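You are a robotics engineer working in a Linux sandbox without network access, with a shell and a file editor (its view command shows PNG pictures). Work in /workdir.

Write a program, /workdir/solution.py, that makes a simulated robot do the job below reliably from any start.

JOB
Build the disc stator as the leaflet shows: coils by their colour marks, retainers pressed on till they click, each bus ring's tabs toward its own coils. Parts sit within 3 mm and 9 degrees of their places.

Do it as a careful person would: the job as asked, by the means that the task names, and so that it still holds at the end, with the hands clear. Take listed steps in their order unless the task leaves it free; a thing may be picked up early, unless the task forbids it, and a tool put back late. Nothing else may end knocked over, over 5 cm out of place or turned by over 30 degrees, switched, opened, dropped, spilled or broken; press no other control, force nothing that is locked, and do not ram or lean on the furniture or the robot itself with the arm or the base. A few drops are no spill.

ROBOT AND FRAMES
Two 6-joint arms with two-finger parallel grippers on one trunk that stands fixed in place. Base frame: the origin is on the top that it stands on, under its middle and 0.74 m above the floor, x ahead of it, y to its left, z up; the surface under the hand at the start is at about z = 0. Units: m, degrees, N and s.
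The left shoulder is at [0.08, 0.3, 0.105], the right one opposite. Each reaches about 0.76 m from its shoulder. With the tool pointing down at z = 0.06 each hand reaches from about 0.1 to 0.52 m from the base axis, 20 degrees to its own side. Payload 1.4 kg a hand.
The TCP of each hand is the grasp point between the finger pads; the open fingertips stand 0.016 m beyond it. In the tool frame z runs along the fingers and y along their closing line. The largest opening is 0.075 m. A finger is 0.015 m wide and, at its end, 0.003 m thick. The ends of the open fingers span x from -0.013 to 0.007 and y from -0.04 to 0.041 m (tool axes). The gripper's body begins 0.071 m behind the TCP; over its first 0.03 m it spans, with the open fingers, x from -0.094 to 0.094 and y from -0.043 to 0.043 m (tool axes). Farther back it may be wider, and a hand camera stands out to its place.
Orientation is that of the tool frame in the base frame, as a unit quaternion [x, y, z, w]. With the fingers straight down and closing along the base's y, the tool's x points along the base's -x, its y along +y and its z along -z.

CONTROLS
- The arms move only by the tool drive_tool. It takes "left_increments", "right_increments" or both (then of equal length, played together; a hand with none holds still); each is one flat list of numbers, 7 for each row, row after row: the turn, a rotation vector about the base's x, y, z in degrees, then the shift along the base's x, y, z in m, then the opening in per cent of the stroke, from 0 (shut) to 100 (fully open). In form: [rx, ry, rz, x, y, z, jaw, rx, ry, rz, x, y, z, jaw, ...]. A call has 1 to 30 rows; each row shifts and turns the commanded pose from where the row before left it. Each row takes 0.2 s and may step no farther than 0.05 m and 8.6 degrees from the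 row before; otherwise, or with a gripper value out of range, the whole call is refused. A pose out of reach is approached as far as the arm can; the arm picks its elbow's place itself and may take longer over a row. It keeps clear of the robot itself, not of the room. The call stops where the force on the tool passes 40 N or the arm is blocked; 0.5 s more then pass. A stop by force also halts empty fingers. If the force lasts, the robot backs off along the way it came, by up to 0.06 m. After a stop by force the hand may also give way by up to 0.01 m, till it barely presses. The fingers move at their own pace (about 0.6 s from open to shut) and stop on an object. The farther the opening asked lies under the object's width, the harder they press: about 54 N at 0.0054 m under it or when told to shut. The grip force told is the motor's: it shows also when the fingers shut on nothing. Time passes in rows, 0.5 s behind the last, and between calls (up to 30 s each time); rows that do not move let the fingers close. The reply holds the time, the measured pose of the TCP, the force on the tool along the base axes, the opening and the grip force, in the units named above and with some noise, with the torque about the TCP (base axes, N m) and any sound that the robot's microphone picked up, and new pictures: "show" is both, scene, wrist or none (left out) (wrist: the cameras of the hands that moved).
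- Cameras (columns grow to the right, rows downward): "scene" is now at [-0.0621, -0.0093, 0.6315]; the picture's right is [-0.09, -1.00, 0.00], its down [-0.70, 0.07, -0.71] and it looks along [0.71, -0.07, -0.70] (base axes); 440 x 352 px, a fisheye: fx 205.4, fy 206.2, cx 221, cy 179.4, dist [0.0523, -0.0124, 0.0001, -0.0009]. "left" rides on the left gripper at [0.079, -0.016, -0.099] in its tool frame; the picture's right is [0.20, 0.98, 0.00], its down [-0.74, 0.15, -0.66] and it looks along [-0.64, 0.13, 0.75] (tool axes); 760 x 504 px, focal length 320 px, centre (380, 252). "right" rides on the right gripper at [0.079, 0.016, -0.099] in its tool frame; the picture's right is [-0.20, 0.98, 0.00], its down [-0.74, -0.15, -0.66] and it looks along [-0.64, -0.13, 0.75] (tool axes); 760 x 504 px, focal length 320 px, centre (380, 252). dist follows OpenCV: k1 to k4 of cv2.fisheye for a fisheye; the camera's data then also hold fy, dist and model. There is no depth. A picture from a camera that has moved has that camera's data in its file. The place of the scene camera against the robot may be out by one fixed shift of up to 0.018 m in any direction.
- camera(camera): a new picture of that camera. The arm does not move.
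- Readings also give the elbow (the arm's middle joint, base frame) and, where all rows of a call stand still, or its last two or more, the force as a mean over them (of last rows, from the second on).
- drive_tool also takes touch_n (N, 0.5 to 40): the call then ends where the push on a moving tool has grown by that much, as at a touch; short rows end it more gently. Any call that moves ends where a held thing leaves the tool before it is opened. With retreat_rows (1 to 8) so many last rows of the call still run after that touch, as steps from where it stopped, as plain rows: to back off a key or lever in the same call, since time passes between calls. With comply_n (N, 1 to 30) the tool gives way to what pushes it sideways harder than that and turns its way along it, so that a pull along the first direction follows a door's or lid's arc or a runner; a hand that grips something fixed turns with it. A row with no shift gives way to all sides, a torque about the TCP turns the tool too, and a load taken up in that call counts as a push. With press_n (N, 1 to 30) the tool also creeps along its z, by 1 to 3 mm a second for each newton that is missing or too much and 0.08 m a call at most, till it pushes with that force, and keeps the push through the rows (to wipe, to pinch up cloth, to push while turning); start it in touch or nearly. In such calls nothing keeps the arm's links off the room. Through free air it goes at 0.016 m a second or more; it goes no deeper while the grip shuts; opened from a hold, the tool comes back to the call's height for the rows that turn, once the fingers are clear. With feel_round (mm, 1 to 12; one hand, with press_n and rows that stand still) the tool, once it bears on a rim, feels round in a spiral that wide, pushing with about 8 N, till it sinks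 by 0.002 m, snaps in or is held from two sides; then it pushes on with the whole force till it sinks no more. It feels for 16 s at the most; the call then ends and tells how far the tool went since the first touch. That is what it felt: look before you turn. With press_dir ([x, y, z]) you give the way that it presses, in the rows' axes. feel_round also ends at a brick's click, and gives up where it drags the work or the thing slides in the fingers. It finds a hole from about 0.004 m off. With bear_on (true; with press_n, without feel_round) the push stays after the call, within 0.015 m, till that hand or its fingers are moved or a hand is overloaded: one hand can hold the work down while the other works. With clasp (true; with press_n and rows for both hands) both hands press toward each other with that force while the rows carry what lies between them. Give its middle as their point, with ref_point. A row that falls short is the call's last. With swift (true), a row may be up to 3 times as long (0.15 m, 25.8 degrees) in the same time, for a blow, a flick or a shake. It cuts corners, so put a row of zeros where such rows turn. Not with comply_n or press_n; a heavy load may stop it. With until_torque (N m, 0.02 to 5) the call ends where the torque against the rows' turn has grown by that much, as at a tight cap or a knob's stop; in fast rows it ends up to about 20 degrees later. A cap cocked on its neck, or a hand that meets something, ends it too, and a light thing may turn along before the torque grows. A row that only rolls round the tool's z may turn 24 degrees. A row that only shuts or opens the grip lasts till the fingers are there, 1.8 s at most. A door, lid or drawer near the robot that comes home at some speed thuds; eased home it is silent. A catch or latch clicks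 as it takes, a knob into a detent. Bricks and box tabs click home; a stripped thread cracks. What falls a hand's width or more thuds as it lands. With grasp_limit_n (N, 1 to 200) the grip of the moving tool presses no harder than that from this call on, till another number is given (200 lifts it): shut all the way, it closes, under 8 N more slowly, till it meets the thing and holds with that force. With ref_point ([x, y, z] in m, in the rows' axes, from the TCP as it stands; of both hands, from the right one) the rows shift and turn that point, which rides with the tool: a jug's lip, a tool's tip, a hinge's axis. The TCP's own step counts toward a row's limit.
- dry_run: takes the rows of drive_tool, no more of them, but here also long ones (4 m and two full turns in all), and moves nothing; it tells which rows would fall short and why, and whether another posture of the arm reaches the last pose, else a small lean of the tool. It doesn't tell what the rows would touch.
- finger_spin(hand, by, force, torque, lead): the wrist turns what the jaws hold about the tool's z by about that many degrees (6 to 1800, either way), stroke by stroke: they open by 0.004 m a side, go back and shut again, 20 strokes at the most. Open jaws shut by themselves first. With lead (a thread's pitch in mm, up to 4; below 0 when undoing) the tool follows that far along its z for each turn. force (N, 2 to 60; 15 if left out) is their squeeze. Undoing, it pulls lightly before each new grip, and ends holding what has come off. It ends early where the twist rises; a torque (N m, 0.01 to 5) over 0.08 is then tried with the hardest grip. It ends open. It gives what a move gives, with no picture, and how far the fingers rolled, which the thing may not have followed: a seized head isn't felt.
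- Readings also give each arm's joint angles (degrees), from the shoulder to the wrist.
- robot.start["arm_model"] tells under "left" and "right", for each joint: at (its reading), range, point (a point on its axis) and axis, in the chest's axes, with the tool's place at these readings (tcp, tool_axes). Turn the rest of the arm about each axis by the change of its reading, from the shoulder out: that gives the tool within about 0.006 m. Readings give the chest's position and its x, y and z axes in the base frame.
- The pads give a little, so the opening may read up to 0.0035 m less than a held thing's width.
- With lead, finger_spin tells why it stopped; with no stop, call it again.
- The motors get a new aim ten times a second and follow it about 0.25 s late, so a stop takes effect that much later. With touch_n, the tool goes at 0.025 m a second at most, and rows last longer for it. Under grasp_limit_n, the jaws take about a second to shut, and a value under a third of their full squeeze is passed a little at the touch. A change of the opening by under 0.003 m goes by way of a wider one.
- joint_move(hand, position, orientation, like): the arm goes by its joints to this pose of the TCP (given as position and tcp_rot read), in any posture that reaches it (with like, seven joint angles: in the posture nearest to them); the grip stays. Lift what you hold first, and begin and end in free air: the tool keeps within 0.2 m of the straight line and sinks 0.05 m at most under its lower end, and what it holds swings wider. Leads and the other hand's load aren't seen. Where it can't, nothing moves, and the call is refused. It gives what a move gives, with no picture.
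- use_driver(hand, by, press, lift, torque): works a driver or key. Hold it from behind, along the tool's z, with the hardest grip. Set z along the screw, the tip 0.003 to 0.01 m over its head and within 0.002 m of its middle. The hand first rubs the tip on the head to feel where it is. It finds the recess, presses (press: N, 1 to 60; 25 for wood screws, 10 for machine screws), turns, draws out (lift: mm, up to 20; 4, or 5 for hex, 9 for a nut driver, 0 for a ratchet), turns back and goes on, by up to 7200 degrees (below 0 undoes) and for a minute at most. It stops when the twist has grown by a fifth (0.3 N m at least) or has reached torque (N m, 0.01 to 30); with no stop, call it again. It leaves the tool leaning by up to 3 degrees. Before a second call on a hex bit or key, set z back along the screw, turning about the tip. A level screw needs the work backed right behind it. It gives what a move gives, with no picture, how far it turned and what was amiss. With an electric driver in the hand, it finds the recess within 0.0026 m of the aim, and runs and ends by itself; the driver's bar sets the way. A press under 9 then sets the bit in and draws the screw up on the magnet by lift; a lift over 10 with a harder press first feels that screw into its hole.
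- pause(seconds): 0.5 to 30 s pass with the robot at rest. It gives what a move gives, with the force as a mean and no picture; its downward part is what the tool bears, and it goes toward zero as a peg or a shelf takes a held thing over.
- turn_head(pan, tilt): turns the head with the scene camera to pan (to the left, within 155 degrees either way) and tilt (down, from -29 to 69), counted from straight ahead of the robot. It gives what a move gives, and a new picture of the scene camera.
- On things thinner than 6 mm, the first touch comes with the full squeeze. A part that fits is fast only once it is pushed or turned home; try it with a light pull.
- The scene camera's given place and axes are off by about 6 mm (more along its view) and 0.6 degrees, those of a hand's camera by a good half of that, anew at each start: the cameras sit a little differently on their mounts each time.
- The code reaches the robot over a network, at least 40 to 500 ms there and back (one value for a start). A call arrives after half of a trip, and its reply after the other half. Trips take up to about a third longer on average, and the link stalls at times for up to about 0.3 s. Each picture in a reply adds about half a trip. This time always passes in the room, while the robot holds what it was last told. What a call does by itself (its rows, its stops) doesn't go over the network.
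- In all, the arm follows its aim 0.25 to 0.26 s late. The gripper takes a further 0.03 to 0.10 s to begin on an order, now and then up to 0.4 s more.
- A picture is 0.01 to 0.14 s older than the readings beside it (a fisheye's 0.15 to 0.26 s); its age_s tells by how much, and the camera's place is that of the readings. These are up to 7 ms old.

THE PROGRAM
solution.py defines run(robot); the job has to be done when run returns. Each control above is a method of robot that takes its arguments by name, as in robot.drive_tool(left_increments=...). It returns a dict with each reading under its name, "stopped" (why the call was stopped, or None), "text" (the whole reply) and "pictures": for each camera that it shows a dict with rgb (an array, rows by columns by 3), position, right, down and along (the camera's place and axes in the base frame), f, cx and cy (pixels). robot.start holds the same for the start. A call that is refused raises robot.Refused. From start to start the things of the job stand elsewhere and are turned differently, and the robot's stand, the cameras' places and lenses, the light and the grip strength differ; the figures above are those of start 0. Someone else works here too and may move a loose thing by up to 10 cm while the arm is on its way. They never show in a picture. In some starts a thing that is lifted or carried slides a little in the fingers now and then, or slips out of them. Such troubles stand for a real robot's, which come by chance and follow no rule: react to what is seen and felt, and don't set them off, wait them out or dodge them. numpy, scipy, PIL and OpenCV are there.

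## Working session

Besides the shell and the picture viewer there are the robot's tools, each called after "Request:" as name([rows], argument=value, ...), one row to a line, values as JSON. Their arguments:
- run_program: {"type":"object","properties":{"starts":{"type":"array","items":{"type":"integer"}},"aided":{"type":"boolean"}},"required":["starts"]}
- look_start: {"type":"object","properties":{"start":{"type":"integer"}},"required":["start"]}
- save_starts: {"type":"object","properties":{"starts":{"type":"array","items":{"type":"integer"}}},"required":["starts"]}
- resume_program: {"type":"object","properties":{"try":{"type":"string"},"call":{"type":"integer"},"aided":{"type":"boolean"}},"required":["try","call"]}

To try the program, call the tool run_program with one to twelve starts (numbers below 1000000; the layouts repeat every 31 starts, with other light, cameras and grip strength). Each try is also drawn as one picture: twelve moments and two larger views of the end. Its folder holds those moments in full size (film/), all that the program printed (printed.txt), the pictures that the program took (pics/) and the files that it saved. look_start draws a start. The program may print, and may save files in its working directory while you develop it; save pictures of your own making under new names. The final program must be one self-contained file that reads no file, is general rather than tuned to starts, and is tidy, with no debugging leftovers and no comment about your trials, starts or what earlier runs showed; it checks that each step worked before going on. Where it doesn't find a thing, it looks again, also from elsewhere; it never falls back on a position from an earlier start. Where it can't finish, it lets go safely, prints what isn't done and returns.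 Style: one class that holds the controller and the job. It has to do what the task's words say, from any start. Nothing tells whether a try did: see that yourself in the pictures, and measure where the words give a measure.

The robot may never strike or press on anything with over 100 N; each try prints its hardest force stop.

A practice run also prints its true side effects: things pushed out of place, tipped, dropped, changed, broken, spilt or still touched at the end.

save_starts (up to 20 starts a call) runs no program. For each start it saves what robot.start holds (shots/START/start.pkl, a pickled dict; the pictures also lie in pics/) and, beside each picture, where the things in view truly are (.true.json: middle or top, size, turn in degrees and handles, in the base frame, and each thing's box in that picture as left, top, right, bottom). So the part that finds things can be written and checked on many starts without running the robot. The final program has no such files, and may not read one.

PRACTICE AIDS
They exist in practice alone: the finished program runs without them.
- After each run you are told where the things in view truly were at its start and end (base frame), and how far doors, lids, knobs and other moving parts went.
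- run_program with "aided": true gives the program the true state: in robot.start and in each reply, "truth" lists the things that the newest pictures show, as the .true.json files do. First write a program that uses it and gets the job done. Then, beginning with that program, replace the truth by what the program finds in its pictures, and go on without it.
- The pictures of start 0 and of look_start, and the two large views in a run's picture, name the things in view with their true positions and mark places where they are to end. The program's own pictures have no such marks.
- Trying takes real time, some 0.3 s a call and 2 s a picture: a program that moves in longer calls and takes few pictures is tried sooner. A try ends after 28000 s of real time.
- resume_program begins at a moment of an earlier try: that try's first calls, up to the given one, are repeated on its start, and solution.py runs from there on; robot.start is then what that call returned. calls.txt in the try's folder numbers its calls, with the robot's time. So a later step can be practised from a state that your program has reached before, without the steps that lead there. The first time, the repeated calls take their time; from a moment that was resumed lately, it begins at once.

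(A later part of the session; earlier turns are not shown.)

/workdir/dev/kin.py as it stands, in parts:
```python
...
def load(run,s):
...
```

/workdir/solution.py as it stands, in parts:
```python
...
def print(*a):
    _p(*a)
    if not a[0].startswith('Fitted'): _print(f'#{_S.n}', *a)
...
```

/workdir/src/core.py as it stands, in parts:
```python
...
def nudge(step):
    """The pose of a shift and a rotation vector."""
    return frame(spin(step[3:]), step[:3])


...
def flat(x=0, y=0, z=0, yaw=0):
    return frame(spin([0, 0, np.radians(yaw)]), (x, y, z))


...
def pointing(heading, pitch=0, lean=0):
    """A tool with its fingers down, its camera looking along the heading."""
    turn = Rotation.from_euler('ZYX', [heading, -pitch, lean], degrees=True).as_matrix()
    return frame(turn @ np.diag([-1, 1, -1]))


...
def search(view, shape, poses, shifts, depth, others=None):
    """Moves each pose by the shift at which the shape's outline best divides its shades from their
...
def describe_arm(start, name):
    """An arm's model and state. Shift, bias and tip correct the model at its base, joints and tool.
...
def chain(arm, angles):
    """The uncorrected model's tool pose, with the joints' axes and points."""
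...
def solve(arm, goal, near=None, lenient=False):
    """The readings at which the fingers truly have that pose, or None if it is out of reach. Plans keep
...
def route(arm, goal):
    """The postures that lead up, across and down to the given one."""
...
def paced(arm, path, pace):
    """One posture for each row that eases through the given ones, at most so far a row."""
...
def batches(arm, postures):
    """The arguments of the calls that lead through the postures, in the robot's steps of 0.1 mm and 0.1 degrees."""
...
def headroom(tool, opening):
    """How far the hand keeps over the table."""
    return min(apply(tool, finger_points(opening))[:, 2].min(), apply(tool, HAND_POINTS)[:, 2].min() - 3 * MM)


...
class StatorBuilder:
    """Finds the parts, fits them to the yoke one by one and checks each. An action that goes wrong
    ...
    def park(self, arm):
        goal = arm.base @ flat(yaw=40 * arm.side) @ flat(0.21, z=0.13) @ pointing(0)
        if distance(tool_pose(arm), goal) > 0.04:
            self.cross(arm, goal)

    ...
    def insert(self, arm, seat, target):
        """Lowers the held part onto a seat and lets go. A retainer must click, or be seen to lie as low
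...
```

```bash
cd /workdir/src; cat > exp_h.py <<'E'

def run(robot):
    import pickle, time
    job = StatorBuilder(robot); out = []
    for arm in job.arms: job.park(arm)
    rng = np.random.default_rng(int(abs(job.arms[0].angles[1]) * 1e6))
    while len(out) < 1300:
        k = rng.integers(2); arm, other = job.arms[k], job.arms[1 - k]
        which = rng.choice(['own', 'own', 'other', 'column'])
        centre = dict(own=arm.base, other=other.base, column=flat())[which]
        b = rng.uniform(-120, 120)
        tilt = rng.choice([0, rng.uniform(0, 60), rng.uniform(30, 60)])
        tool = flat(yaw=b + rng.uniform(-70, 70)) @ nudge([0, 0, 0, 0, np.radians(tilt), 0]) @ pointing(rng.uniform(-180, 180))
        opening = rng.choice([0, 0.045, 0.075])
        z = rng.choice([0.003, 0.003, 0.04, 0.09])
        poses = [centre @ flat(yaw=b) @ flat(r, z=z) @ flat(yaw=-b) @ tool @ flat(z=-0.016) for r in np.arange(0.2, 0.02, -0.008)]
        if headroom(poses[0], opening) < -0.012: continue
        q = solve(arm, poses[0])
        if q is None: continue
        qs = [q]
        for p in poses[1:]:
            q = solve(arm, p, qs[-1], True)
            if q is None: break
            qs.append(q)
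        if len(qs) < 10: continue
        lead = paced(arm, route(arm, qs[0]), 0.04)
        lead = lead[::-(len(lead) // 7 + 1)][::-1]
        postures = np.vstack([lead, qs[1:]])[:30]
        arm.opening = opening
        text = robot.dry_run(**batches(arm, postures)[0])['text']
        out.append(dict(arm=arm.name, which=which, b=b, tilt=tilt, opening=opening, z=z, lead=len(lead), postures=postures, text=text, other=other.angles))
    pickle.dump(out, open('probe.pkl', 'wb'))
E
cat core.py > /dev/null; cat a_geometry.py b_vision.py c_arm.py d_job.py exp_h.py > ../solution.py
```

```text
(no output)
```

Request:
run_program(starts=[0,1,2,3], aided=true)

```text
start 0: the program ran to its end; ended at 332 s after 1302 calls; force stops 0; side effects: none; picture: runs/034_start0/film.png
truly, at the start (base frame, m): red coil middle [0.279, 0.255, 0.016], turned -112.0 degrees; blue coil middle [0.295, 0.453, 0.016], turned -147.0 degrees; blue coil middle [0.404, 0.217, 0.016], turned -14.0 degrees; red coil middle [0.487, 0.355, 0.016], turned -97.0 degrees; yellow coil middle [0.399, 0.371, 0.016], turned -2.0 degrees; red bus ring middle [0.536, -0.26, 0.004], turned 101.0 degrees; yellow bus ring middle [0.337, -0.374, 0.004], turned 71.0 degrees; blue bus ring middle [0.193, -0.174, 0.004], turned -128.0 degrees; coil retainer middle [0.187, 0.02, 0.006], turned 146.0 degrees; coil retainer middle [0.394, -0.1, 0.006], turned -157.0 degrees; coil retainer middle [0.26, -0.099, 0.006], turned 152.0 degrees; coil retainer middle [0.383, -0.152, 0.006], turned -175.0 degrees; coil retainer middle [0.491, -0.116, 0.006], turned -172.0 degrees; coil retainer middle [0.312, -0.204, 0.006], turned -123.0 degrees; stator yoke middle [0.32, 0.08, 0.034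], turned -90.0 degrees; leaflet middle [0.648, 0.08, 0.133], turned -86.0 degrees
truly, at the end (base frame, m): red coil middle [0.279, 0.255, 0.016], turned -112.0 degrees; yellow coil middle [0.148, 0.343, 0.016], turned 110.0 degrees; blue coil middle [0.295, 0.453, 0.016], turned -147.0 degrees; blue coil middle [0.404, 0.217, 0.016], turned -14.0 degrees; red coil middle [0.487, 0.355, 0.016], turned -97.0 degrees; yellow coil middle [0.399, 0.371, 0.016], turned -2.0 degrees; red bus ring middle [0.536, -0.26, 0.004], turned 101.0 degrees; yellow bus ring middle [0.337, -0.374, 0.004], turned 71.0 degrees; blue bus ring middle [0.193, -0.174, 0.004], turned -128.0 degrees; coil retainer middle [0.187, 0.02, 0.006], turned 146.0 degrees; coil retainer middle [0.394, -0.1, 0.006], turned -157.0 degrees; coil retainer middle [0.26, -0.099, 0.006], turned 152.0 degrees; coil retainer middle [0.383, -0.152, 0.006], turned -175.0 degrees; coil retainer middle [0.312, -0.204, 0.006], turned -123.0 degrees; stator yoke middle [0.32, 0.08, 0.034], turned -90.0 degrees

start 1: the program ran to its end; ended at 431 s after 1302 calls; force stops 0; side effects: none; picture: runs/034_start1/film.png
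truly, at the start (base frame, m): red coil middle [0.224, 0.243, 0.016], turned 8.0 degrees; yellow coil middle [0.302, 0.325, 0.016], turned 178.0 degrees; blue coil middle [0.373, 0.343, 0.016], turned 87.0 degrees; blue coil middle [0.403, 0.248, 0.016], turned -39.0 degrees; red coil middle [0.558, 0.39, 0.016], turned -25.0 degrees; yellow coil middle [0.414, 0.439, 0.016], turned -110.0 degrees; red bus ring middle [0.429, -0.221, 0.004], turned 72.0 degrees; yellow bus ring middle [0.295, -0.336, 0.004], turned 30.0 degrees; blue bus ring middle [0.221, -0.226, 0.004], turned -7.0 degrees; coil retainer middle [0.196, -0.064, 0.006], turned -165.0 degrees; coil retainer middle [0.255, -0.094, 0.006], turned -76.0 degrees; coil retainer middle [0.366, -0.053, 0.006], turned 152.0 degrees; coil retainer middle [0.437, -0.066, 0.006], turned 166.0 degrees; coil retainer middle [0.33, -0.124, 0.006], turned 126.0 degrees; coil retainer middle [0.487, -0.064, 0.006], turned -92.0 degrees; stator yoke middle [0.32, 0.08, 0.034], turned -90.0 degrees
truly, at the end (base frame, m): red coil middle [0.224, 0.243, 0.016], turned 8.0 degrees; yellow coil middle [0.302, 0.325, 0.016], turned 178.0 degrees; blue coil middle [0.373, 0.343, 0.016], turned 87.0 degrees; blue coil middle [0.403, 0.248, 0.016], turned -39.0 degrees; red coil middle [0.558, 0.39, 0.016], turned -25.0 degrees; yellow coil middle [0.414, 0.439, 0.016], turned -110.0 degrees; red bus ring middle [0.429, -0.221, 0.004], turned 72.0 degrees; yellow bus ring middle [0.295, -0.336, 0.004], turned 30.0 degrees; blue bus ring middle [0.221, -0.226, 0.004], turned -7.0 degrees; coil retainer middle [0.196, -0.064, 0.006], turned -165.0 degrees; coil retainer middle [0.255, -0.094, 0.006], turned -76.0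 degrees; coil retainer middle [0.366, -0.053, 0.006], turned 152.0 degrees; coil retainer middle [0.437, -0.066, 0.006], turned 166.0 degrees; coil retainer middle [0.33, -0.124, 0.006], turned 126.0 degrees; coil retainer middle [0.487, -0.064, 0.006], turned -92.0 degrees; stator yoke middle [0.32, 0.08, 0.034], turned -90.0 degrees

start 2: the program ran to its end; ended at 315 s after 1302 calls; force stops 0; side effects: none; picture: runs/034_start2/film.png
truly, at the start (base frame, m): red coil middle [0.209, 0.225, 0.016], turned 170.0 degrees; yellow coil middle [0.176, 0.377, 0.016], turned 111.0 degrees; blue coil middle [0.446, 0.257, 0.016], turned -175.0 degrees; red coil middle [0.37, 0.395, 0.016], turned 55.0 degrees; yellow coil middle [0.42, 0.476, 0.016], turned 112.0 degrees; red bus ring middle [0.368, -0.269, 0.004], turned 150.0 degrees; yellow bus ring middle [0.286, -0.351, 0.004], turned 84.0 degrees; blue bus ring middle [0.13, -0.204, 0.004], turned 60.0 degrees; coil retainer middle [0.199, -0.105, 0.006], turned -12.0 degrees; coil retainer middle [0.19, -0.02, 0.006], turned 30.0 degrees; coil retainer middle [0.313, -0.062, 0.006], turned 171.0 degrees; coil retainer middle [0.224, -0.232, 0.006], turned -108.0 degrees; coil retainer middle [0.32, -0.119, 0.006], turned -33.0 degrees; coil retainer middle [0.375, -0.187, 0.006], turned 155.0 degrees; stator yoke middle [0.32, 0.08, 0.034], turned -90.0 degrees; leaflet middle [0.634, 0.094, 0.133], turned -83.0 degrees
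truly, at the end (base frame, m): red coil middle [0.209, 0.225, 0.016], turned 170.0 degrees; yellow coil middle [0.176, 0.377, 0.016], turned 111.0 degrees; blue coil middle [0.209, 0.486, 0.016], turned -139.0 degrees; blue coil middle [0.446, 0.257, 0.016], turned -175.0 degrees; red coil middle [0.37, 0.395, 0.016], turned 55.0 degrees; yellow coil middle [0.42, 0.476, 0.016], turned 112.0 degrees; red bus ring middle [0.368, -0.269, 0.004], turned 150.0 degrees; yellow bus ring middle [0.286, -0.351, 0.004], turned 84.0 degrees; blue bus ring middle [0.13, -0.204, 0.004], turned 60.0 degrees; coil retainer middle [0.199, -0.105, 0.006], turned -12.0 degrees; coil retainer middle [0.19, -0.02, 0.006], turned 30.0 degrees; coil retainer middle [0.313, -0.062, 0.006], turned 171.0 degrees; coil retainer middle [0.224, -0.232, 0.006], turned -108.0 degrees; coil retainer middle [0.32, -0.119, 0.006], turned -33.0 degrees; coil retainer middle [0.375, -0.187, 0.006], turned 155.0 degrees; stator yoke middle [0.32, 0.08, 0.034], turned -90.0 degrees

start 3: the program ran to its end; ended at 791 s after 1302 calls; force stops 0; side effects: none; picture: runs/034_start3/film.png
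truly, at the start (base frame, m): red coil middle [0.313, 0.279, 0.016], turned 73.0 degrees; yellow coil middle [0.324, 0.415, 0.016], turned -52.0 degrees; blue coil middle [0.469, 0.191, 0.016], turned 92.0 degrees; red coil middle [0.446, 0.397, 0.016], turned 50.0 degrees; yellow coil middle [0.507, 0.471, 0.016], turned -116.0 degrees; red bus ring middle [0.394, -0.226, 0.004], turned -136.0 degrees; yellow bus ring middle [0.263, -0.39, 0.004], turned -26.0 degrees; blue bus ring middle [0.175, -0.23, 0.004], turned 97.0 degrees; coil retainer middle [0.18, -0.025, 0.006], turned 5.0 degrees; coil retainer middle [0.208, -0.14, 0.006], turned 127.0 degrees; coil retainer middle [0.249, -0.013, 0.006], turned -167.0 degrees; coil retainer middle [0.34, -0.07, 0.006], turned -123.0 degrees; coil retainer middle [0.396, -0.048, 0.006], turned 176.0 degrees; coil retainer middle [0.367, -0.152, 0.006], turned 95.0 degrees; stator yoke middle [0.32, 0.13, 0.034], turned -90.0 degrees; leaflet middle [0.645, 0.195, 0.133], turned -89.0 degrees
truly, at the end (base frame, m): red coil middle [0.313, 0.279, 0.016], turned 73.0 degrees; yellow coil middle [0.324, 0.415, 0.016], turned -52.0 degrees; blue coil middle [0.231, 0.468, 0.016], turned -71.0 degrees; blue coil middle [0.469, 0.191, 0.016], turned 92.0 degrees; red coil middle [0.446, 0.397, 0.016], turned 50.0 degrees; yellow coil middle [0.507, 0.471, 0.016], turned -116.0 degrees; red bus ring middle [0.394, -0.226, 0.004], turned -136.0 degrees; yellow bus ring middle [0.263, -0.39, 0.004], turned -26.0 degrees; blue bus ring middle [0.175, -0.23, 0.004], turned 97.0 degrees; coil retainer middle [0.18, -0.025, 0.006], turned 5.0 degrees; coil retainer middle [0.208, -0.14, 0.006], turned 127.0 degrees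; coil retainer middle [0.249, -0.013, 0.006], turned -167.0 degrees; coil retainer middle [0.34, -0.07, 0.006], turned -123.0 degrees; coil retainer middle [0.396, -0.048, 0.006], turned 176.0 degrees; coil retainer middle [0.367, -0.152, 0.006], turned 95.0 degrees; stator yoke middle [0.32, 0.13, 0.034], turned -90.0 degrees
```

```bash
cd /workdir; cp dev/final_v7.py solution.py; cat > dev/t_guard.py <<'E'
import sys, pickle, re, glob, collections; sys.path.insert(0, '/workdir/src')
from core import *
start = pickle.load(open('/workdir/shots/0/start.pkl', 'rb'))
arms = {n: describe_arm(start, n) for n in ('left', 'right')}
D = sum((pickle.load(open(f, 'rb')) for f in glob.glob('/workdir/runs/034_*/probe.pkl')), [])
cnt = collections.Counter(); B = []
for d in D:
    m = re.search(r'\(row (\d+): ([^;]*); short by ([\d.]+)', d['text'])
    d['why'] = m.group(2) if m else 'ok'; d['row'] = int(m.group(1)) - 1 if m else len(d['postures']); d['short'] = float(m.group(3)) if m else 0
    cnt[d['which'], d['why'], d['row'] < d['lead']] += 1
    if m and d['row'] >= d['lead'] and 'meet' in d['why']:
        d['r'] = 0.2 - 0.008 * (d['row'] - d['lead'] + 1) + d['short']; B.append(d)
if __name__ == '__main__':
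    for k, v in sorted(cnt.items()): print(k, v)
    print(collections.Counter(d['short'] for d in B).most_common(12))
    for which in ('own', 'other', 'column'):
        for z in (0.003, 0.04, 0.09):
            for op in (0, 0.045, 0.075):
                r = [d['r'] for d in B if d['which'] == which and d['z'] == z and d['opening'] == op]
                if r: print(which, z, op, len(r), (np.percentile(r, [0, 2, 10, 50, 90]) * 1e3).round(0))
    for d in sorted((d for d in B if d['z'] == 0.003 and d['which'] != 'column'), key=lambda d: d['r'])[:25]:
        a = arms[d['arm']]; P = chain(a, d['postures'][d['row']])[0]
        print(d['which'], d['arm'], 'r %.0f b %.0f tilt %.0f op %.0f' % (d['r'] * 1e3, d['b'], d['tilt'], d['opening'] * 1e3), 'x', P[:3, 0].round(2), 'z', P[:3, 2].round(2))
E
python3 dev/t_guard.py
```

```text
(np.str_('column'), 'ok', False) 87
(np.str_('column'), 'the arm would meet the other arm', True) 3
(np.str_('column'), "the arm would meet the robot's body", False) 731
(np.str_('column'), "the arm would meet the robot's body", True) 478
(np.str_('other'), 'ok', False) 18
(np.str_('other'), 'the arm would meet the other arm', False) 116
(np.str_('other'), "the arm would meet the robot's body", False) 194
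(np.str_('other'), "the arm would meet the robot's body", True) 128
(np.str_('own'), 'ok', False) 42
(np.str_('own'), "the arm would meet the robot's body", False) 3154
(np.str_('own'), "the arm would meet the robot's body", True) 249
[(0.009, 562), (0.008, 550), (0.005, 548), (0.007, 537), (0.006, 522), (0.004, 507), (0.01, 452), (0.011, 240), (0.003, 236), (0.012, 41)]
own 0.003 0 643 [ 40.  65.  84. 129. 165.]
own 0.003 0.045 584 [ 44.  62.  85. 131. 166.]
own 0.003 0.075 426 [ 60.  73.  98. 136. 166.]
own 0.04 0 300 [ 53.  71.  90. 128. 152.]
own 0.04 0.045 293 [ 58.  74.  88. 128. 154.]
own 0.04 0.075 297 [ 57.  76.  92. 127. 153.]
own 0.09 0 199 [ 68.  71.  78. 106. 115.]
own 0.09 0.045 213 [ 58.  70.  86. 104. 114.]
own 0.09 0.075 199 [ 68.  70.  80. 105. 117.]
other 0.003 0 65 [ 55.  67.  81. 127. 183.]
other 0.003 0.045 46 [ 42.  48.  85. 132. 174.]
other 0.003 0.075 35 [ 80.  87. 107. 161. 185.]
other 0.04 0 32 [ 65.  67.  81. 108. 151.]
other 0.04 0.045 33 [ 61.  66.  75. 106. 146.]
other 0.04 0.075 33 [ 71.  74.  79. 127. 156.]
other 0.09 0 20 [ 56.  58.  65.  78. 103.]
other 0.09 0.045 17 [44. 50. 64. 80. 95.]
other 0.09 0.075 29 [61. 62. 64. 76. 95.]
column 0.003 0 125 [ 31.  40.  63.  92. 131.]
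column 0.003 0.045 104 [ 36.  45.  68.  95. 122.]
column 0.003 0.075 106 [ 32.  48.  64. 102. 132.]
column 0.04 0 72 [ 40.  42.  51.  94. 112.]
column 0.04 0.045 84 [ 33.  43.  54.  89. 108.]
column 0.04 0.075 71 [ 33.  41.  57.  88. 108.]
column 0.09 0 49 [ 28.  29.  38.  73. 102.]
column 0.09 0.045 64 [ 30.  31.  39.  72. 104.]
column 0.09 0.075 56 [ 32.  35.  42.  74. 110.]
own right r 40 b 4 tilt 37 op 0 x [-0.77  0.38  0.52] z [-0.59 -0.11 -0.8 ]
other right r 42 b -28 tilt 39 op 45 x [-0.89  0.03  0.46] z [-0.39  0.49 -0.78]
own left r 44 b 6 tilt 36 op 45 x [-0.89 -0.36  0.28] z [-0.42  0.42 -0.81]
own left r 45 b -31 tilt 38 op 45 x [-0.89 -0.04  0.46] z [-0.43  0.44 -0.79]
own right r 45 b 39 tilt 35 op 45 x [-0.86  0.03  0.5 ] z [-0.49 -0.32 -0.81]
own right r 46 b 33 tilt 33 op 45 x [-0.88  0.12  0.46] z [-0.48 -0.28 -0.84]
own right r 48 b 33 tilt 34 op 45 x [-0.95  0.03  0.3 ] z [-0.28 -0.49 -0.83]
own left r 48 b -17 tilt 32 op 0 x [-0.87 -0.09  0.49] z [-0.5   0.16 -0.85]
other right r 49 b -35 tilt 30 op 45 x [-0.94  0.02  0.33] z [-0.3   0.41 -0.86]
own right r 51 b -6 tilt 37 op 45 x [-0.84 -0.45  0.31] z [-0.49  0.35 -0.8 ]
own left r 52 b -44 tilt 39 op 0 x [-0.94  0.15  0.32] z [-0.17  0.6  -0.78]
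own left r 53 b 7 tilt 35 op 0 x [-0.63 -0.56  0.54] z [-0.54 -0.18 -0.82]
other left r 55 b 35 tilt 45 op 0 x [-0.94 -0.2   0.28] z [-0.06 -0.71 -0.7 ]
own left r 57 b -16 tilt 33 op 45 x [-0.9   0.21  0.39] z [-0.25  0.48 -0.84]
own right r 58 b 31 tilt 31 op 45 x [-0.79  0.32  0.52] z [-0.49  0.18 -0.85]
own right r 59 b -14 tilt 33 op 0 x [-0.59  0.78  0.22] z [-0.52 -0.15 -0.84]
own left r 60 b 118 tilt 33 op 45 x [ 0.88 -0.32  0.36] z [ 0.15 -0.53 -0.84]
own left r 60 b -56 tilt 30 op 75 x [-0.87  0.07  0.5 ] z [-0.48  0.14 -0.86]
own right r 60 b 23 tilt 44 op 0 x [-0.67 -0.74  0.11] z [-0.56  0.4  -0.72]
own left r 60 b 44 tilt 31 op 45 x [-0.97 -0.03  0.25] z [-0.21 -0.46 -0.86]
own left r 60 b -60 tilt 32 op 45 x [-0.87  0.12  0.47] z [-0.41  0.34 -0.84]
own left r 61 b -47 tilt 36 op 75 x [-0.79  0.21  0.57] z [-0.51  0.29 -0.81]
own right r 61 b 16 tilt 28 op 45 x [-0.71  0.54  0.45] z [-0.43  0.17 -0.89]
own right r 62 b 54 tilt 37 op 45 x [-0.8  -0.27  0.54] z [-0.37 -0.48 -0.79]
own left r 62 b -5 tilt 41 op 0 x [-0.64  0.73  0.23] z [-0.59 -0.28 -0.75]
```

```bash
cd /workdir; md5sum solution.py dev/final_v7.py; wc -l src/*.py solution.py; ls runs | tail -8; cat /tmp/sub.py; cat src/build.sh
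```

```text
a6714f0a11c73da811cad4cbf90176b3  solution.py
a6714f0a11c73da811cad4cbf90176b3  dev/final_v7.py
   330 src/a_geometry.py
   277 src/b_vision.py
   209 src/c_arm.py
  1506 src/core.py
   690 src/d_job.py
    84 src/debug.py
     6 src/exp_a.py
    26 src/exp_b.py
    44 src/exp_c.py
    60 src/exp_d.py
    29 src/exp_e.py
    34 src/exp_f.py
    20 src/exp_g.py
    32 src/exp_h.py
  1506 solution.py
  4853 total
033_start132
033_start133
033_start134
033_start135
034_start0
034_start1
034_start2
034_start3
def sub(f,a,b,n=1):
    f='/workdir/src/'+f; s=open(f).read(); assert s.count(a)>=1,(f,a); assert n is None or s.count(a)==n,(f,a,s.count(a)); open(f,'w').write(s.replace(a,b))
#!/bin/bash
cd /workdir/src
cat a_geometry.py b_vision.py c_arm.py d_job.py > core.py
if [ "$1" = final ]; then cp core.py ../solution.py; else cat core.py debug.py $1 > ../solution.py; fi
python3 -c "import ast;ast.parse(open('/workdir/solution.py').read())"
```

```bash
cd /workdir/src; cat a_geometry.py c_arm.py
```

```text
"""Builds the disc stator in the leaflet's order: six coils, six retainers, three bus rings.

Everything is located by fitting the edges of its shape to a hand-camera picture. The cameras are
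calibrated on the fingers and the arms on the yoke, and each part is lined up with its seat in a
picture that shows both. Poses are 4x4 matrices in metres; shapes are drawn in millimetres.
"""
from contextlib import suppress
from functools import cache
from itertools import cycle, product
from types import SimpleNamespace as Record

import cv2
import numpy as np
from scipy.optimize import least_squares
from scipy.spatial import ConvexHull
from scipy.spatial.transform import Rotation

MM = 1e-3
RED, YELLOW, BLUE, WHITE, COPPER, DARK, TABLE, PLAIN = range(8)
COLOURS = ('red', 'yellow', 'blue')
UP = np.array([0., 0, 1])


# ---------------------------------------------------------------- poses

def frame(turn=None, place=(0, 0, 0)):
    pose = np.eye(4)
    if turn is not None:
        pose[:3, :3] = turn
    pose[:3, 3] = place
    return pose


def inverse(pose):
    return frame(pose[:3, :3].T, -pose[:3, :3].T @ pose[:3, 3])


def apply(pose, points):
    return points @ pose[:3, :3].T + pose[:3, 3]


def spin(vector):
    return cv2.Rodrigues(np.array(vector, float))[0]


def nudge(step):
    """The pose of a shift and a rotation vector."""
    return frame(spin(step[3:]), step[:3])


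def offset(first, second):
    """The shift and rotation vector that lead from one pose to another, in the first one's axes."""
    change = inverse(first) @ second
    return np.r_[change[:3, 3], Rotation.from_matrix(change[:3, :3]).as_rotvec()]


def flat(x=0, y=0, z=0, yaw=0):
    return frame(spin([0, 0, np.radians(yaw)]), (x, y, z))


def aligning(start, end):
    """The least turn that takes one unit vector to another."""
    axis = np.cross(start, end) + (1e-9, 0, 0)
    return frame(spin(axis / np.linalg.norm(axis) * np.arccos(np.clip(np.dot(start, end), -1, 1))))


def raised(pose, height):
    return flat(z=height) @ pose


def bearing(vector):
    return np.degrees(np.arctan2(vector[1], vector[0]))


def levelled(pose):
    return flat(*pose[:2, 3], yaw=bearing(pose[:2, 0]))


def apart(first, second):
    return np.linalg.norm(first[:2, 3] - second[:2, 3])


def distance(first, second):
    return np.linalg.norm(first[:3, 3] - second[:3, 3])


def alike(first, second, shift, degrees):
    """Whether two poses differ by less than that along and about each axis."""
    return (np.abs(offset(first, second)) < np.repeat([shift, np.radians(degrees)], 3)).all()


def pointing(heading, pitch=0, lean=0):
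    """A tool with its fingers down, its camera looking along the heading."""
    turn = Rotation.from_euler('ZYX', [heading, -pitch, lean], degrees=True).as_matrix()
    return frame(turn @ np.diag([-1, 1, -1]))


def grid(step, *spans):
    """Shifts along x, y and z, up to the given spans either way."""
    axes = [np.arange(-(span // step), span // step + 1) * step for span in spans]
    return np.stack(np.meshgrid(*axes), -1).reshape(-1, 3)


# ---------------------------------------------------------------- shapes

def arc(radius, start, end, count):
    angles = np.radians(np.linspace(start, end, count))
    return np.c_[np.cos(angles), np.sin(angles)] * radius


def polygon(radius, sides):
    return arc(radius, 0, 360, sides + 1)[:-1]


def trapezoid(inner, outer, short, long):
    return np.array([[inner, -short], [outer, -long], [outer, long], [inner, short]])


def rounded(corners, width, count):
    """The outline that keeps the given distance from a convex polygon."""
    sides = np.roll(corners, -1, axis=0) - corners
    outward = [bearing(side) - 90 for side in sides]
    return np.vstack([corner + arc(width, start, start + (end - start) % 360, count)
                      for corner, start, end in zip(corners, np.roll(outward, 1), outward)])


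def lifted(outline, *heights):
    return np.vstack([np.c_[outline, np.full(len(outline), height)] for height in heights]) * MM


def solid(*corners):
    """A convex body, as its bounding planes."""
    return np.unique(ConvexHull(np.vstack(corners)).equations.round(6), axis=0)


def prism(outline, bottom, top):
    return solid(lifted(outline, bottom, top))


def edges(corners, counts, shade, plane=UP, closed=True, sharp=1, trim=0.12, side=0, face=0):
    """Samples of an outline. Each row holds a point, the directions along and out of the outline, two
    directions that must face the camera for it to show, the shade inside, and how far that shade ends
    there. Side is 1 for the near and -1 for the far side; face is 1 or -1 for above or below the plane."""
    ends = np.roll(corners, -1, axis=0)[:len(corners) - (not closed)]
    rows = []
    for start, end, count in zip(corners, ends, np.broadcast_to(counts, len(ends))):
        along = (end - start) / np.linalg.norm(end - start)
        out = np.cross(along, plane) / np.linalg.norm(np.cross(along, plane))
        ways = np.r_[along, out - side * face * (sharp > 0) * UP, side * out, face * UP]
        for share in np.linspace(trim, 1 - trim, count) if count > 1 else [0.5] * count:
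            rows.append(np.r_[start + share * (end - start), ways, shade, sharp])
    return np.array(rows)


def flanks(outline, heights, shade, sharp=1):
    """Samples of the lines along which an upright wall turns out of sight."""
    normals = (np.roll(outline, -1, axis=0) - outline)[:, ::-1] * (1, -1)
    normals = lifted(normals / np.linalg.norm(normals, axis=1, keepdims=True), 0) / MM
    return np.array([np.r_[corner * MM, height * MM, UP, (before + after) / 2, sign * before, -sign * after,
                           shade, sharp]
                     for corner, before, after in zip(outline, np.roll(normals, 1, axis=0), normals)
                     for height, sign in product(heights, (1, -1))])


def moved(pose, rows):
    ways = rows[:, 3:15].reshape(-1, 4, 3) @ pose[:3, :3].T
    return np.c_[apply(pose, rows[:, :3]), ways.reshape(-1, 12), rows[:, 15:]]


def joined(things):
    """One shape made of several, given as shapes and poses."""
    return Record(edges=np.vstack([moved(pose, shape.edges) for shape, pose in things]),
                  bodies=[planes @ inverse(pose) for shape, pose in things for planes in shape.bodies],
                  patches=[apply(pose, patch) for shape, pose in things for patch in shape.patches])


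PIN_RADIUS, DISC_TOP, TOOTH_TOP, PIN_TOP, HUB_TOP, POST_TOP = 51.15, 10, 34.27, 41, 37, 67.2
COIL_SEAT = 12.1
YOKE_RADIUS = 0.09
FLIP = frame(np.diag([1., -1, -1]))


def yoke_shape():
    """Tooth k lies at 60 k degrees, beside a mark of colour k modulo 3."""
    mark = lifted(np.vstack([arc(87.3, -17.97, 17.97, 17), arc(73.36, 17.97, -17.97, 15)]), DISC_TOP)
    top, foot = lifted(trapezoid(44.25, 58.12, 10.2, 18.83), TOOTH_TOP), trapezoid(42.7, 59.5, 11.2, 20.5)
    tip = lifted(polygon(8.77, 6), POST_TOP)
    core = Record(edges=edges(tip, 4, PLAIN, sharp=0, trim=0.2), patches=[tip],
                  bodies=[prism(polygon(90, 24), 0, DISC_TOP - 1), prism(polygon(15.3, 12), DISC_TOP, HUB_TOP),
                          solid(lifted(polygon(11.6, 6), HUB_TOP, 60), tip)])
    tooth = [solid(lifted(foot, DISC_TOP, 29), top), prism(polygon(3.3, 8) + (PIN_RADIUS, 0), TOOTH_TOP, PIN_TOP)]
    sectors = [Record(edges=np.vstack([edges(mark, [1] * 16 + [6] + [1] * 14 + [6], k % 3, trim=0.18),
                                       edges(top, [5, 10, 5, 6], PLAIN, sharp=0)]), bodies=tooth, patches=[mark])
               for k in range(6)]
    return joined([(core, flat())] + [(sector, flat(yaw=60 * k)) for k, sector in enumerate(sectors)])


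def leaflet_shape():
    """The board that leans back from its foot along the y axis."""
    face = np.array([[55, 210, 80], [0, 210, 0], [0, -210, 0], [55, -210, 80]]) * MM
    back = lifted(trapezoid(0, 193, 210, 210), 0), lifted(trapezoid(180, 193, 210, 210), 265)
    rows = edges(face, [6, 30, 6], WHITE, plane=(-80, 0, 55), closed=False, trim=0.04)
    return Record(edges=rows, bodies=[solid(*back)], patches=[])


def finger_sections(width, side):
    """The four corners of one finger at each of its bends, from the tip up, in the tool's frame."""
    levels = [(16.03, 2.83, -5.91), (-10.95, 7.57, -27.15), (-46, 22.18, -58), (-70, 25, -80)]
    corners = np.array([[(6, thick, z), (6, 0, z), (far, 0, z), (far, thick, z)] for z, thick, far in levels])
    return (corners * MM + (0, width / 2, 0)) * (1, side, 1)


def finger_shape(width):
    rows, pieces = [], []
    for side in (-1, 1):
        sections = finger_sections(width, side)
        outer = edges(sections[:3, 0], [14, 20], DARK, (1, 0, 0), closed=False, trim=0.1)
        inner = edges(np.array([sections[0, 1], sections[0, 2], sections[1, 2]]), [4, 20], DARK, (0, 1, 0),
                      closed=False, trim=0.18)
        outer[:, 6:9], inner[:, 6:9] = (0, side, 0), (0, -side, 0)
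        rows += [outer, inner]
        pieces += [np.vstack(sections[:2]), np.vstack(sections[1:])]
    bodies = [solid(piece) for piece in pieces] + [prism(trapezoid(-94, 10, 65, 65), -150, -65)]
    return Record(edges=np.vstack(rows), bodies=bodies, patches=pieces)


@cache
def finger_points(width):
    """Points over the fingers, for checks of clearance."""
    points = []
    for sections in (finger_sections(width, side) for side in (-1, 1)):
        for low, high, count in zip(sections, sections[1:], (8, 5, 3)):
            slices = np.linspace(low, high, count)
            points += [np.linspace(slices[:, a], slices[:, b], 6).reshape(-1, 3) for a, b in ((0, 3), (1, 2))]
    return np.vstack(points)


HAND_POINTS = np.array(list(product((-108, -45, 10), (-65, -30, 0, 30, 65), (-71, -160)))
                       + [(x, y, z) for x, z in ((62, -115), (96, -85), (112, -103)) for y in (-42, 0, 42)]) * MM


def grips(axis, width, depth, centre=(0, 0, 0), cost=0):
    """The two ways to close on a part along an axis, with the fingertips so deep under the centre."""
    return [Record(axis=sign * np.array(axis, float), width=width * MM, depth=depth * MM, centre=np.array(centre) * MM,
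                   cost=cost) for sign in (1, -1)]


def rest(up, turns, slack):
    """A way to lie on the table: what points up, how many turns it takes to get the part upright, and
    from how many degrees short of it the part tips into it."""
    return Record(up=np.array(up) / np.linalg.norm(up), turns=turns, slack=slack)


def part_shape(name, shade, rows, pieces, signs, **facts):
    """A part, drawn about its middle. The first piece is its bulk; the signs are the points at which a
    picture tells its top from its bottom."""
    corners, bodies = np.vstack(pieces), [solid(piece) for piece in pieces]
    signs = np.array([np.r_[point, UP, [0] * 11] for point in signs])
    return Record(name=name, shade=shade, edges=np.vstack(rows), bodies=bodies, corners=corners, patches=[corners],
                  signs=Record(edges=signs.reshape(-1, 17), bodies=bodies[:1]), half=-corners[:, 2].min(),
                  radius=np.linalg.norm(corners, axis=1).max(), **facts)


def coil_shape(colour):
    """The long side lies toward +x; the leads stand on the short side."""
    window = trapezoid(-8.55, 8.55, 11.3, 21.05)
    rim, counts = rounded(window, 7.97, 4), [0, 0, 0, 9, 1, 1, 1, 18, 1, 1, 1, 9, 0, 0, 0, 10]
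    rows = np.vstack([edges(lifted(rim, 11.6), counts, colour, trim=0.05, side=-1, face=1),
                      edges(lifted(rim, 9.9), counts, colour, trim=0.05, side=1, face=1),
                      edges(lifted(rim, -11.6), counts, colour, trim=0.05, side=1, face=1, sharp=0),
                      edges(lifted(window[::-1], 11.6), [7, 14, 7, 8], colour, sharp=0, face=1),
                      flanks(rounded(window, 6.95, 7), (1, 3, 5, 7), COPPER)])
    leads = [lifted(polygon(2.6, 4) + (-14.5, y), 11.6, 19.4) for y in (-10.9, 10.9)]
    ways = grips((1, 0, 0), 33, 0.6) + grips((0, 1, 0), 58, 2, (8.55, 0, 0), 6)
    ways += grips(UP, 23.2, 4, (5, 19, 0), 6) + grips(UP, 23.2, 4, (5, -19, 0), 6)
    rests = [rest(UP, 0, 28), rest((-1, 0, 0), 1, 16), rest((1, 0, 0), 1, 10), rest((-0.235, 0, -0.972), 2, 0),
             rest((0.495, 0.869, 0), 2, 0), rest((0.495, -0.869, 0), 2, 0)]
    return part_shape(f'{COLOURS[colour]} coil', colour, [rows, moved(FLIP, rows)], [lifted(rim, -11.6, 11.6)] + leads,
                      lifted([(-14.5, -10.9), (-14.5, 10.9)], 14, 15.5, 17),
                      grips=ways, rests=rests, entry=TOOTH_TOP * MM, repeat=360)


def retainer_shape():
    """The hole for the pin is in its underside."""
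    rim = polygon(13.82, 72)
    rows = np.vstack([edges(lifted(rim, 5.82), 1, WHITE, sharp=0.65, side=-1, face=1),
                      edges(lifted(rim, -5.82), 1, WHITE, sharp=0.65, side=1, face=1),
                      edges(lifted(polygon(13.9, 48), 5.2), 1, WHITE, sharp=0, side=1, face=1),
                      flanks(polygon(14, 24), (1, 2.5, 4), WHITE, 0.65)])
    around = lifted(polygon(1, 12), 0) / MM
    ways = [way for axis in around[:6] for way in grips(axis, 28, 1.9)]
    rests = [rest(UP, 0, 30)] + [rest(up, 1, 4) for up in around] + [rest(-UP, 2, 0)]
    return part_shape('retainer', WHITE, [rows, moved(FLIP, rows)], [lifted(polygon(13.9, 24), -5.9, 5.9)],
                      lifted([(0, 0), *polygon(7, 8)], -6), grips=ways, rests=rests, entry=PIN_TOP * MM, repeat=15)


def ring_shape(colour):
    """The tabs lie along x, at two corners of the hexagonal hole. Both faces are alike."""
    rim, tab = polygon(22, 60), trapezoid(23, 32.9, 5.92, 5.92)
    rows = np.vstack([edges(lifted(rim, 3.95), 1, colour, side=-1, face=1),
                      edges(lifted(rim, 3.95), 1, colour, side=1, face=1, sharp=0),
                      edges(lifted(rim, -3.95), 1, colour, side=1, face=1),
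                      edges(lifted(polygon(11.87, 6)[::-1], 3.95), 6, colour, sharp=0, trim=0.15, face=1)]
                     + [edges(lifted(end * tab, 0.22), 5, COPPER, closed=False, trim=0.2, face=1) for end in (1, -1)])
    ways = [way for x, y in arc(1, 36, 144, 5) for way in grips((x, y, 0), 44, 1.95, cost=12 * x * x)]
    return part_shape(f'{COLOURS[colour]} bus ring', colour, [rows, moved(FLIP, rows)],
                      [lifted(polygon(22, 24), -3.95, 3.95), lifted(np.vstack([tab, -tab]), -0.5, 0.5)], [],
                      grips=ways, rests=[rest(UP, 0, 30)], entry=POST_TOP * MM, repeat=180)


def standing(shape, pose):
    """The pose moved straight up or down till the part touches the table."""
    return raised(pose, -apply(pose, shape.corners)[:, 2].min())


def rest_of(shape, pose):
    """The way of lying on the table that a pose is close to, or None."""
    return next((rest for rest in shape.rests if pose[2, :3] @ rest.up > np.cos(np.radians(9))), None)


def settled(shape, pose):
    """A pose that is close to lying on the table, put exactly on it."""
    return standing(shape, pose @ aligning(rest_of(shape, pose).up, pose[2, :3]))


YOKE, LEAFLET, RETAINER = yoke_shape(), leaflet_shape(), retainer_shape()
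COILS, RINGS = [coil_shape(colour) for colour in range(3)], [ring_shape(colour) for colour in range(3)]
LUMP = part_shape('unknown thing', None, [edges(lifted(polygon(24, 12), 16), 1, PLAIN)],
                  [lifted(polygon(24, 12), -16, 16)], [], rests=[])
COLUMN = Record(bodies=[prism(polygon(48, 12), 0, 450)], patches=[])

# ---------------------------------------------------------------- arms

JOINTS = [0, 1, 3, 4, 5, 6]
STROKE = 0.075
ROWS = 30                               # how many rows one call takes
CRUISE, RADII = 0.11, (0.2, 0.38)       # the height and the distances from its base at which a hand travels
HOVER = 0.04                            # how far over its grip a hand looks at a part
CARRY = 0.07                            # a part's height over the place where it is to be set down
PLAY = 0.012                            # how much wider than a part the fingers come down on it
PITCHES = (0, 12, -15, 24, -30, 34, -38, 43, -43)
TURN_COST = 40                          # what each turn weighs that a part needs to get upright
LAST_RESORT = 150                       # what a hold weighs at which the arm may have to stop short of the robot


def describe_arm(start, name):
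    """An arm's model and state. Shift, bias and tip correct the model at its base, joints and tool.
    Mount and eye are the camera in the tool's frame, as it is told and as it is."""
    model, chest = start['arm_model'][name], np.array(start['chest position'])
    axes, points = np.array(model['axis'])[JOINTS], np.array(model['point'])[JOINTS] + chest
    limits = np.radians(model['range'])[JOINTS] + np.radians([2, -2])
    limits[2, 0] = np.radians(18)
    home = np.radians(model['at'])[JOINTS]
    mount = inverse(read_pose(start, name)) @ given_pose(start['pictures'][name])
    return Record(name=name, axes=axes / np.linalg.norm(axes, axis=1, keepdims=True), points=points, home=home,
                  tool=frame(Rotation.from_matrix(np.transpose(model['tool_axes'])).as_matrix(), model['tcp'] + chest),
                  base=flat(*points[0, :2]), side=np.sign(points[0, 1]), limits=limits, shift=flat(), bias=np.zeros(6),
                  tip=flat(), mount=mount, eye=mount, angles=home, width=STROKE, opening=STROKE, held=None)


def read_pose(reply, name):
    return frame(Rotation.from_quat(reply[f'{name}_tcp_rot']).as_matrix(), reply[f'{name}_position'])


def chain(arm, angles):
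    """The uncorrected model's tool pose, with the joints' axes and points."""
    pose, axes, points = np.eye(4), [], []
    for axis, point, angle in zip(arm.axes, arm.points, angles - arm.home):
        axes.append(pose[:3, :3] @ axis)
        points.append(apply(pose, point))
        turn = spin(axis * angle)
        pose = pose @ frame(turn, point - turn @ point)
    return pose @ arm.tool, np.array(axes), np.array(points)


def unchain(arm, goal, angles):
    """The angles near the given ones at which the uncorrected model has that pose, or None."""
    for _ in range(14):
        pose, axes, points = chain(arm, angles)
        turn = Rotation.from_matrix(goal[:3, :3] @ pose[:3, :3].T).as_rotvec()
        error = np.r_[goal[:3, 3] - pose[:3, 3], 0.2 * turn]
        if np.linalg.norm(error) < 1e-5:
            return angles
        jacobian = np.c_[np.cross(axes, pose[:3, 3] - points), 0.2 * axes].T
        step = np.linalg.solve(jacobian.T @ jacobian + 1e-6 * np.eye(6), jacobian.T @ error)
        angles = angles + step * min(1, 0.5 / np.abs(step).max())
    return None


def tool_pose(arm, angles=None):
    """Where the fingers truly are at these readings."""
    return arm.shift @ chain(arm, (arm.angles if angles is None else angles) + arm.bias)[0] @ arm.tip


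def solve(arm, goal, near=None, lenient=False):
    """The readings at which the fingers truly have that pose, or None if it is out of reach. Plans keep
    a margin that a lenient check, made on the way, does without."""
    wrist = apply(goal, np.array([-0.044, 0, -0.167])) - arm.base[:3, 3]
    if np.linalg.norm(wrist[:2]) > 0.62:
        return None
    if near is None:
        near = np.radians([-bearing(wrist), 35, 75, 65, 90, (bearing(-goal[:2, 0]) - bearing(wrist) + 180) % 360 - 180])
    angles = unchain(arm, inverse(arm.shift) @ goal @ inverse(arm.tip), near + arm.bias)
    return angles - arm.bias if angles is not None and leeway(arm, angles - arm.bias) > -1.5 * lenient else None


def leeway(arm, angles):
    """How many degrees the joint that is nearest to a limit has left."""
    return np.degrees(np.minimum(angles - arm.limits[:, 0], arm.limits[:, 1] - angles).min())


def ease(arm, angles):
    """Below zero near a joint's limit, or with the elbow so straight that the sagging arm cannot be held."""
    return min(0, leeway(arm, angles), np.degrees(angles[2]) - 34)


def ascent(arm, angles, height):
    """The postures that lead up, as steeply as the arm can with ease, to where a hand travels."""
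    pose, path = tool_pose(arm, angles), [angles]
    for _ in range(70):
        out = pose[:3, 3] * (1, 1, 0) - arm.base[:3, 3]
        radius = np.linalg.norm(out)
        low, aside = pose[2, 3] < height - 0.005, not RADII[0] <= radius <= RADII[1]
        across = frame(place=out / radius * (0.01 if radius < RADII[0] else -0.01)) @ pose
        upright = pose @ nudge(0.05 / (np.hypot(*pose[2, :2]) + 1e-9) * np.r_[0, 0, 0, pose[2, 1], -pose[2, 0], 0])
        steps = [(low, raised(pose, 0.01)), (low and aside, raised(across, 0.02)), (aside, across),
                 ((low or aside) and pose[2, 2] > -0.998, upright), (low, across)]
        for pose in (step for wanted, step in steps if wanted):
            angles = solve(arm, pose, path[-1], True)
            if angles is not None and ease(arm, angles) > ease(arm, path[-1]) - 0.01:
                path.append(angles)
                break
        else:
            break
    return path


def route(arm, goal):
    """The postures that lead up, across and down to the given one."""
    hang = apply(arm.held.pose, arm.held.shape.corners)[:, 2].max() if arm.held else 0
    height = CRUISE + max(0, hang - 0.03)
    up, down = ascent(arm, arm.angles, height), ascent(arm, goal, height)
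    for angles in np.linspace(up[-1], down[-1], 8)[1:-1]:
        pose = tool_pose(arm, angles)
        higher = solve(arm, raised(pose, max(0, height - 0.005 - pose[2, 3])), angles)
        up.append(angles if higher is None else higher)
    return up[1:] + down[::-1]


def paced(arm, path, pace):
    """One posture for each row that eases through the given ones, at most so far a row."""
    knots = [arm.angles]
    for angles in path:
        knots += list(np.linspace(knots[-1], angles, 2 + int(np.abs(angles - knots[-1]).max() / 0.05))[1:])
    poses = [chain(arm, angles)[0] for angles in knots]
    steps = np.array([offset(before, after) for before, after in zip(poses, poses[1:])])
    lengths = np.maximum(np.linalg.norm(steps[:, :3], axis=1), 0.32 * np.linalg.norm(steps[:, 3:], axis=1))
    along = np.r_[0, np.cumsum(lengths + 1e-9)]
    speeds = np.arange(1., int(along[-1] / pace) + 4)
    stations = np.cumsum(np.minimum(np.minimum(speeds, speeds[::-1]), 3))
    stations *= along[-1] / stations[-1]
    return np.transpose([np.interp(stations, along, joint) for joint in np.transpose(knots)])


def batches(arm, postures):
    """The arguments of the calls that lead through the postures, in the robot's steps of 0.1 mm and 0.1 degrees."""
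    rows, at = [], chain(arm, arm.angles)[0]
    for pose in (chain(arm, angles)[0] for angles in postures):
        turn = Rotation.from_matrix(pose[:3, :3] @ at[:3, :3].T).as_rotvec(degrees=True).round(1)
        shift = (pose[:3, 3] - at[:3, 3]).round(4)
        at = frame(spin(np.radians(turn)) @ at[:3, :3], at[:3, 3] + shift)
        rows.append([*turn, *shift, 100 * arm.opening / STROKE])
    return [{f'{arm.name}_increments': np.ravel(rows[first:first + ROWS]).tolist()}
            for first in range(0, len(rows), ROWS)]


def backed(tool, distance):
    """A tool's pose moved up, square to the fingers' closing line."""
    up = UP - tool[:3, 1] * tool[2, 1]
    return frame(place=distance * up / np.linalg.norm(up)) @ tool


def grip_pose(pose, way, pitch):
    """The tool in the frame of a part that lies so, for one of its grips and a forward pitch of the fingers."""
    upright = pose[2, 2] > 0.9
    ahead = np.cross(way.axis, UP if upright else pose[2, :3])
    ahead /= np.linalg.norm(ahead)
    aim, depth = (np.interp(pitch, (-30, 0, 30), (-6, -1.5, 6)), way.depth) if upright else (0, 4 * MM)
    tool = pointing(0, pitch)
    tip = apply(tool, np.array([[-5.9, 0, 16], [6, 0, 16], [aim, 0, 16]]) * MM)
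    return (frame(np.c_[ahead, way.axis, np.cross(ahead, way.axis)], way.centre)
            @ flat(-tip[2, 0], z=-depth - tip[:2, 2].min()) @ tool)


def headroom(tool, opening):
    """How far the hand keeps over the table."""
    return min(apply(tool, finger_points(opening))[:, 2].min(), apply(tool, HAND_POINTS)[:, 2].min() - 3 * MM)


def clearance(points, things):
    """How far the points keep from the things, at the least."""
    gaps = [(apply(inverse(pose), points) @ planes[:, :3].T + planes[:, 3]).max(1).min()
            for shape, pose in things for planes in shape.bodies]
    return min(gaps, default=1)


def strain(arm, pose, openings, things, room, lenient=False):
    """How awkward a pose is for an arm: 0 with that much room all round, infinite if it can't be taken."""
    least = -1.5 * MM if lenient else MM
    angles = solve(arm, pose, None, lenient) if headroom(pose, openings[-1]) > least else None
    if angles is None:
        return np.inf
    points = apply(pose, np.vstack([HAND_POINTS] + [finger_points(opening) for opening in openings]))
    gap = min(clearance(points, things), points[:len(HAND_POINTS), 2].min())
    shortfalls = 1 - np.array([leeway(arm, angles) / 10, np.degrees(angles[2]) / 40, gap / room])
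    return np.inf if gap < least else np.maximum(shortfalls, 0) @ (2, 8, 8)


def stroke_strain(arm, pose, lift, *terms):
    """The strain of coming down onto a pose from so much higher."""
    low = strain(arm, pose, *terms)
    return low if np.isinf(low) else low + strain(arm, backed(pose, lift), *terms)


def landings(shape, tool, width):
    """The poses in which a part so held can be let go on the table, each with the pose that it then tips
    into; the best first. The last resort is to let go with the fingers straight down."""
    options, back = [], -tool[:3, 2]
    for way, share in product(shape.rests + [rest(back, 3, 0)], (0, 0.5, 1)):
        pitch = np.degrees(np.arccos(np.clip(way.up @ back, -1, 1)))
        slack = min(share * way.slack, pitch)
        if pitch - slack <= 44 and (slack > 0 or share == 0):
            up = spin(offset(flat(), aligning(way.up, back))[3:] * slack / max(pitch, 1e-6)) @ way.up
            pose = standing(shape, aligning(up, UP))
            fall = max(0, 1.1 * MM - headroom(pose @ tool, width + PLAY))
            if fall < 3.5 * MM or way.turns == 3:
                options.append(Record(pose=raised(pose, fall), final=standing(shape, pose @ aligning(way.up, up)),
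                                      cost=TURN_COST * way.turns + (pitch - slack) / 6 + slack / 4 + 3 * fall / MM))
    return sorted(options, key=lambda option: option.cost)
```

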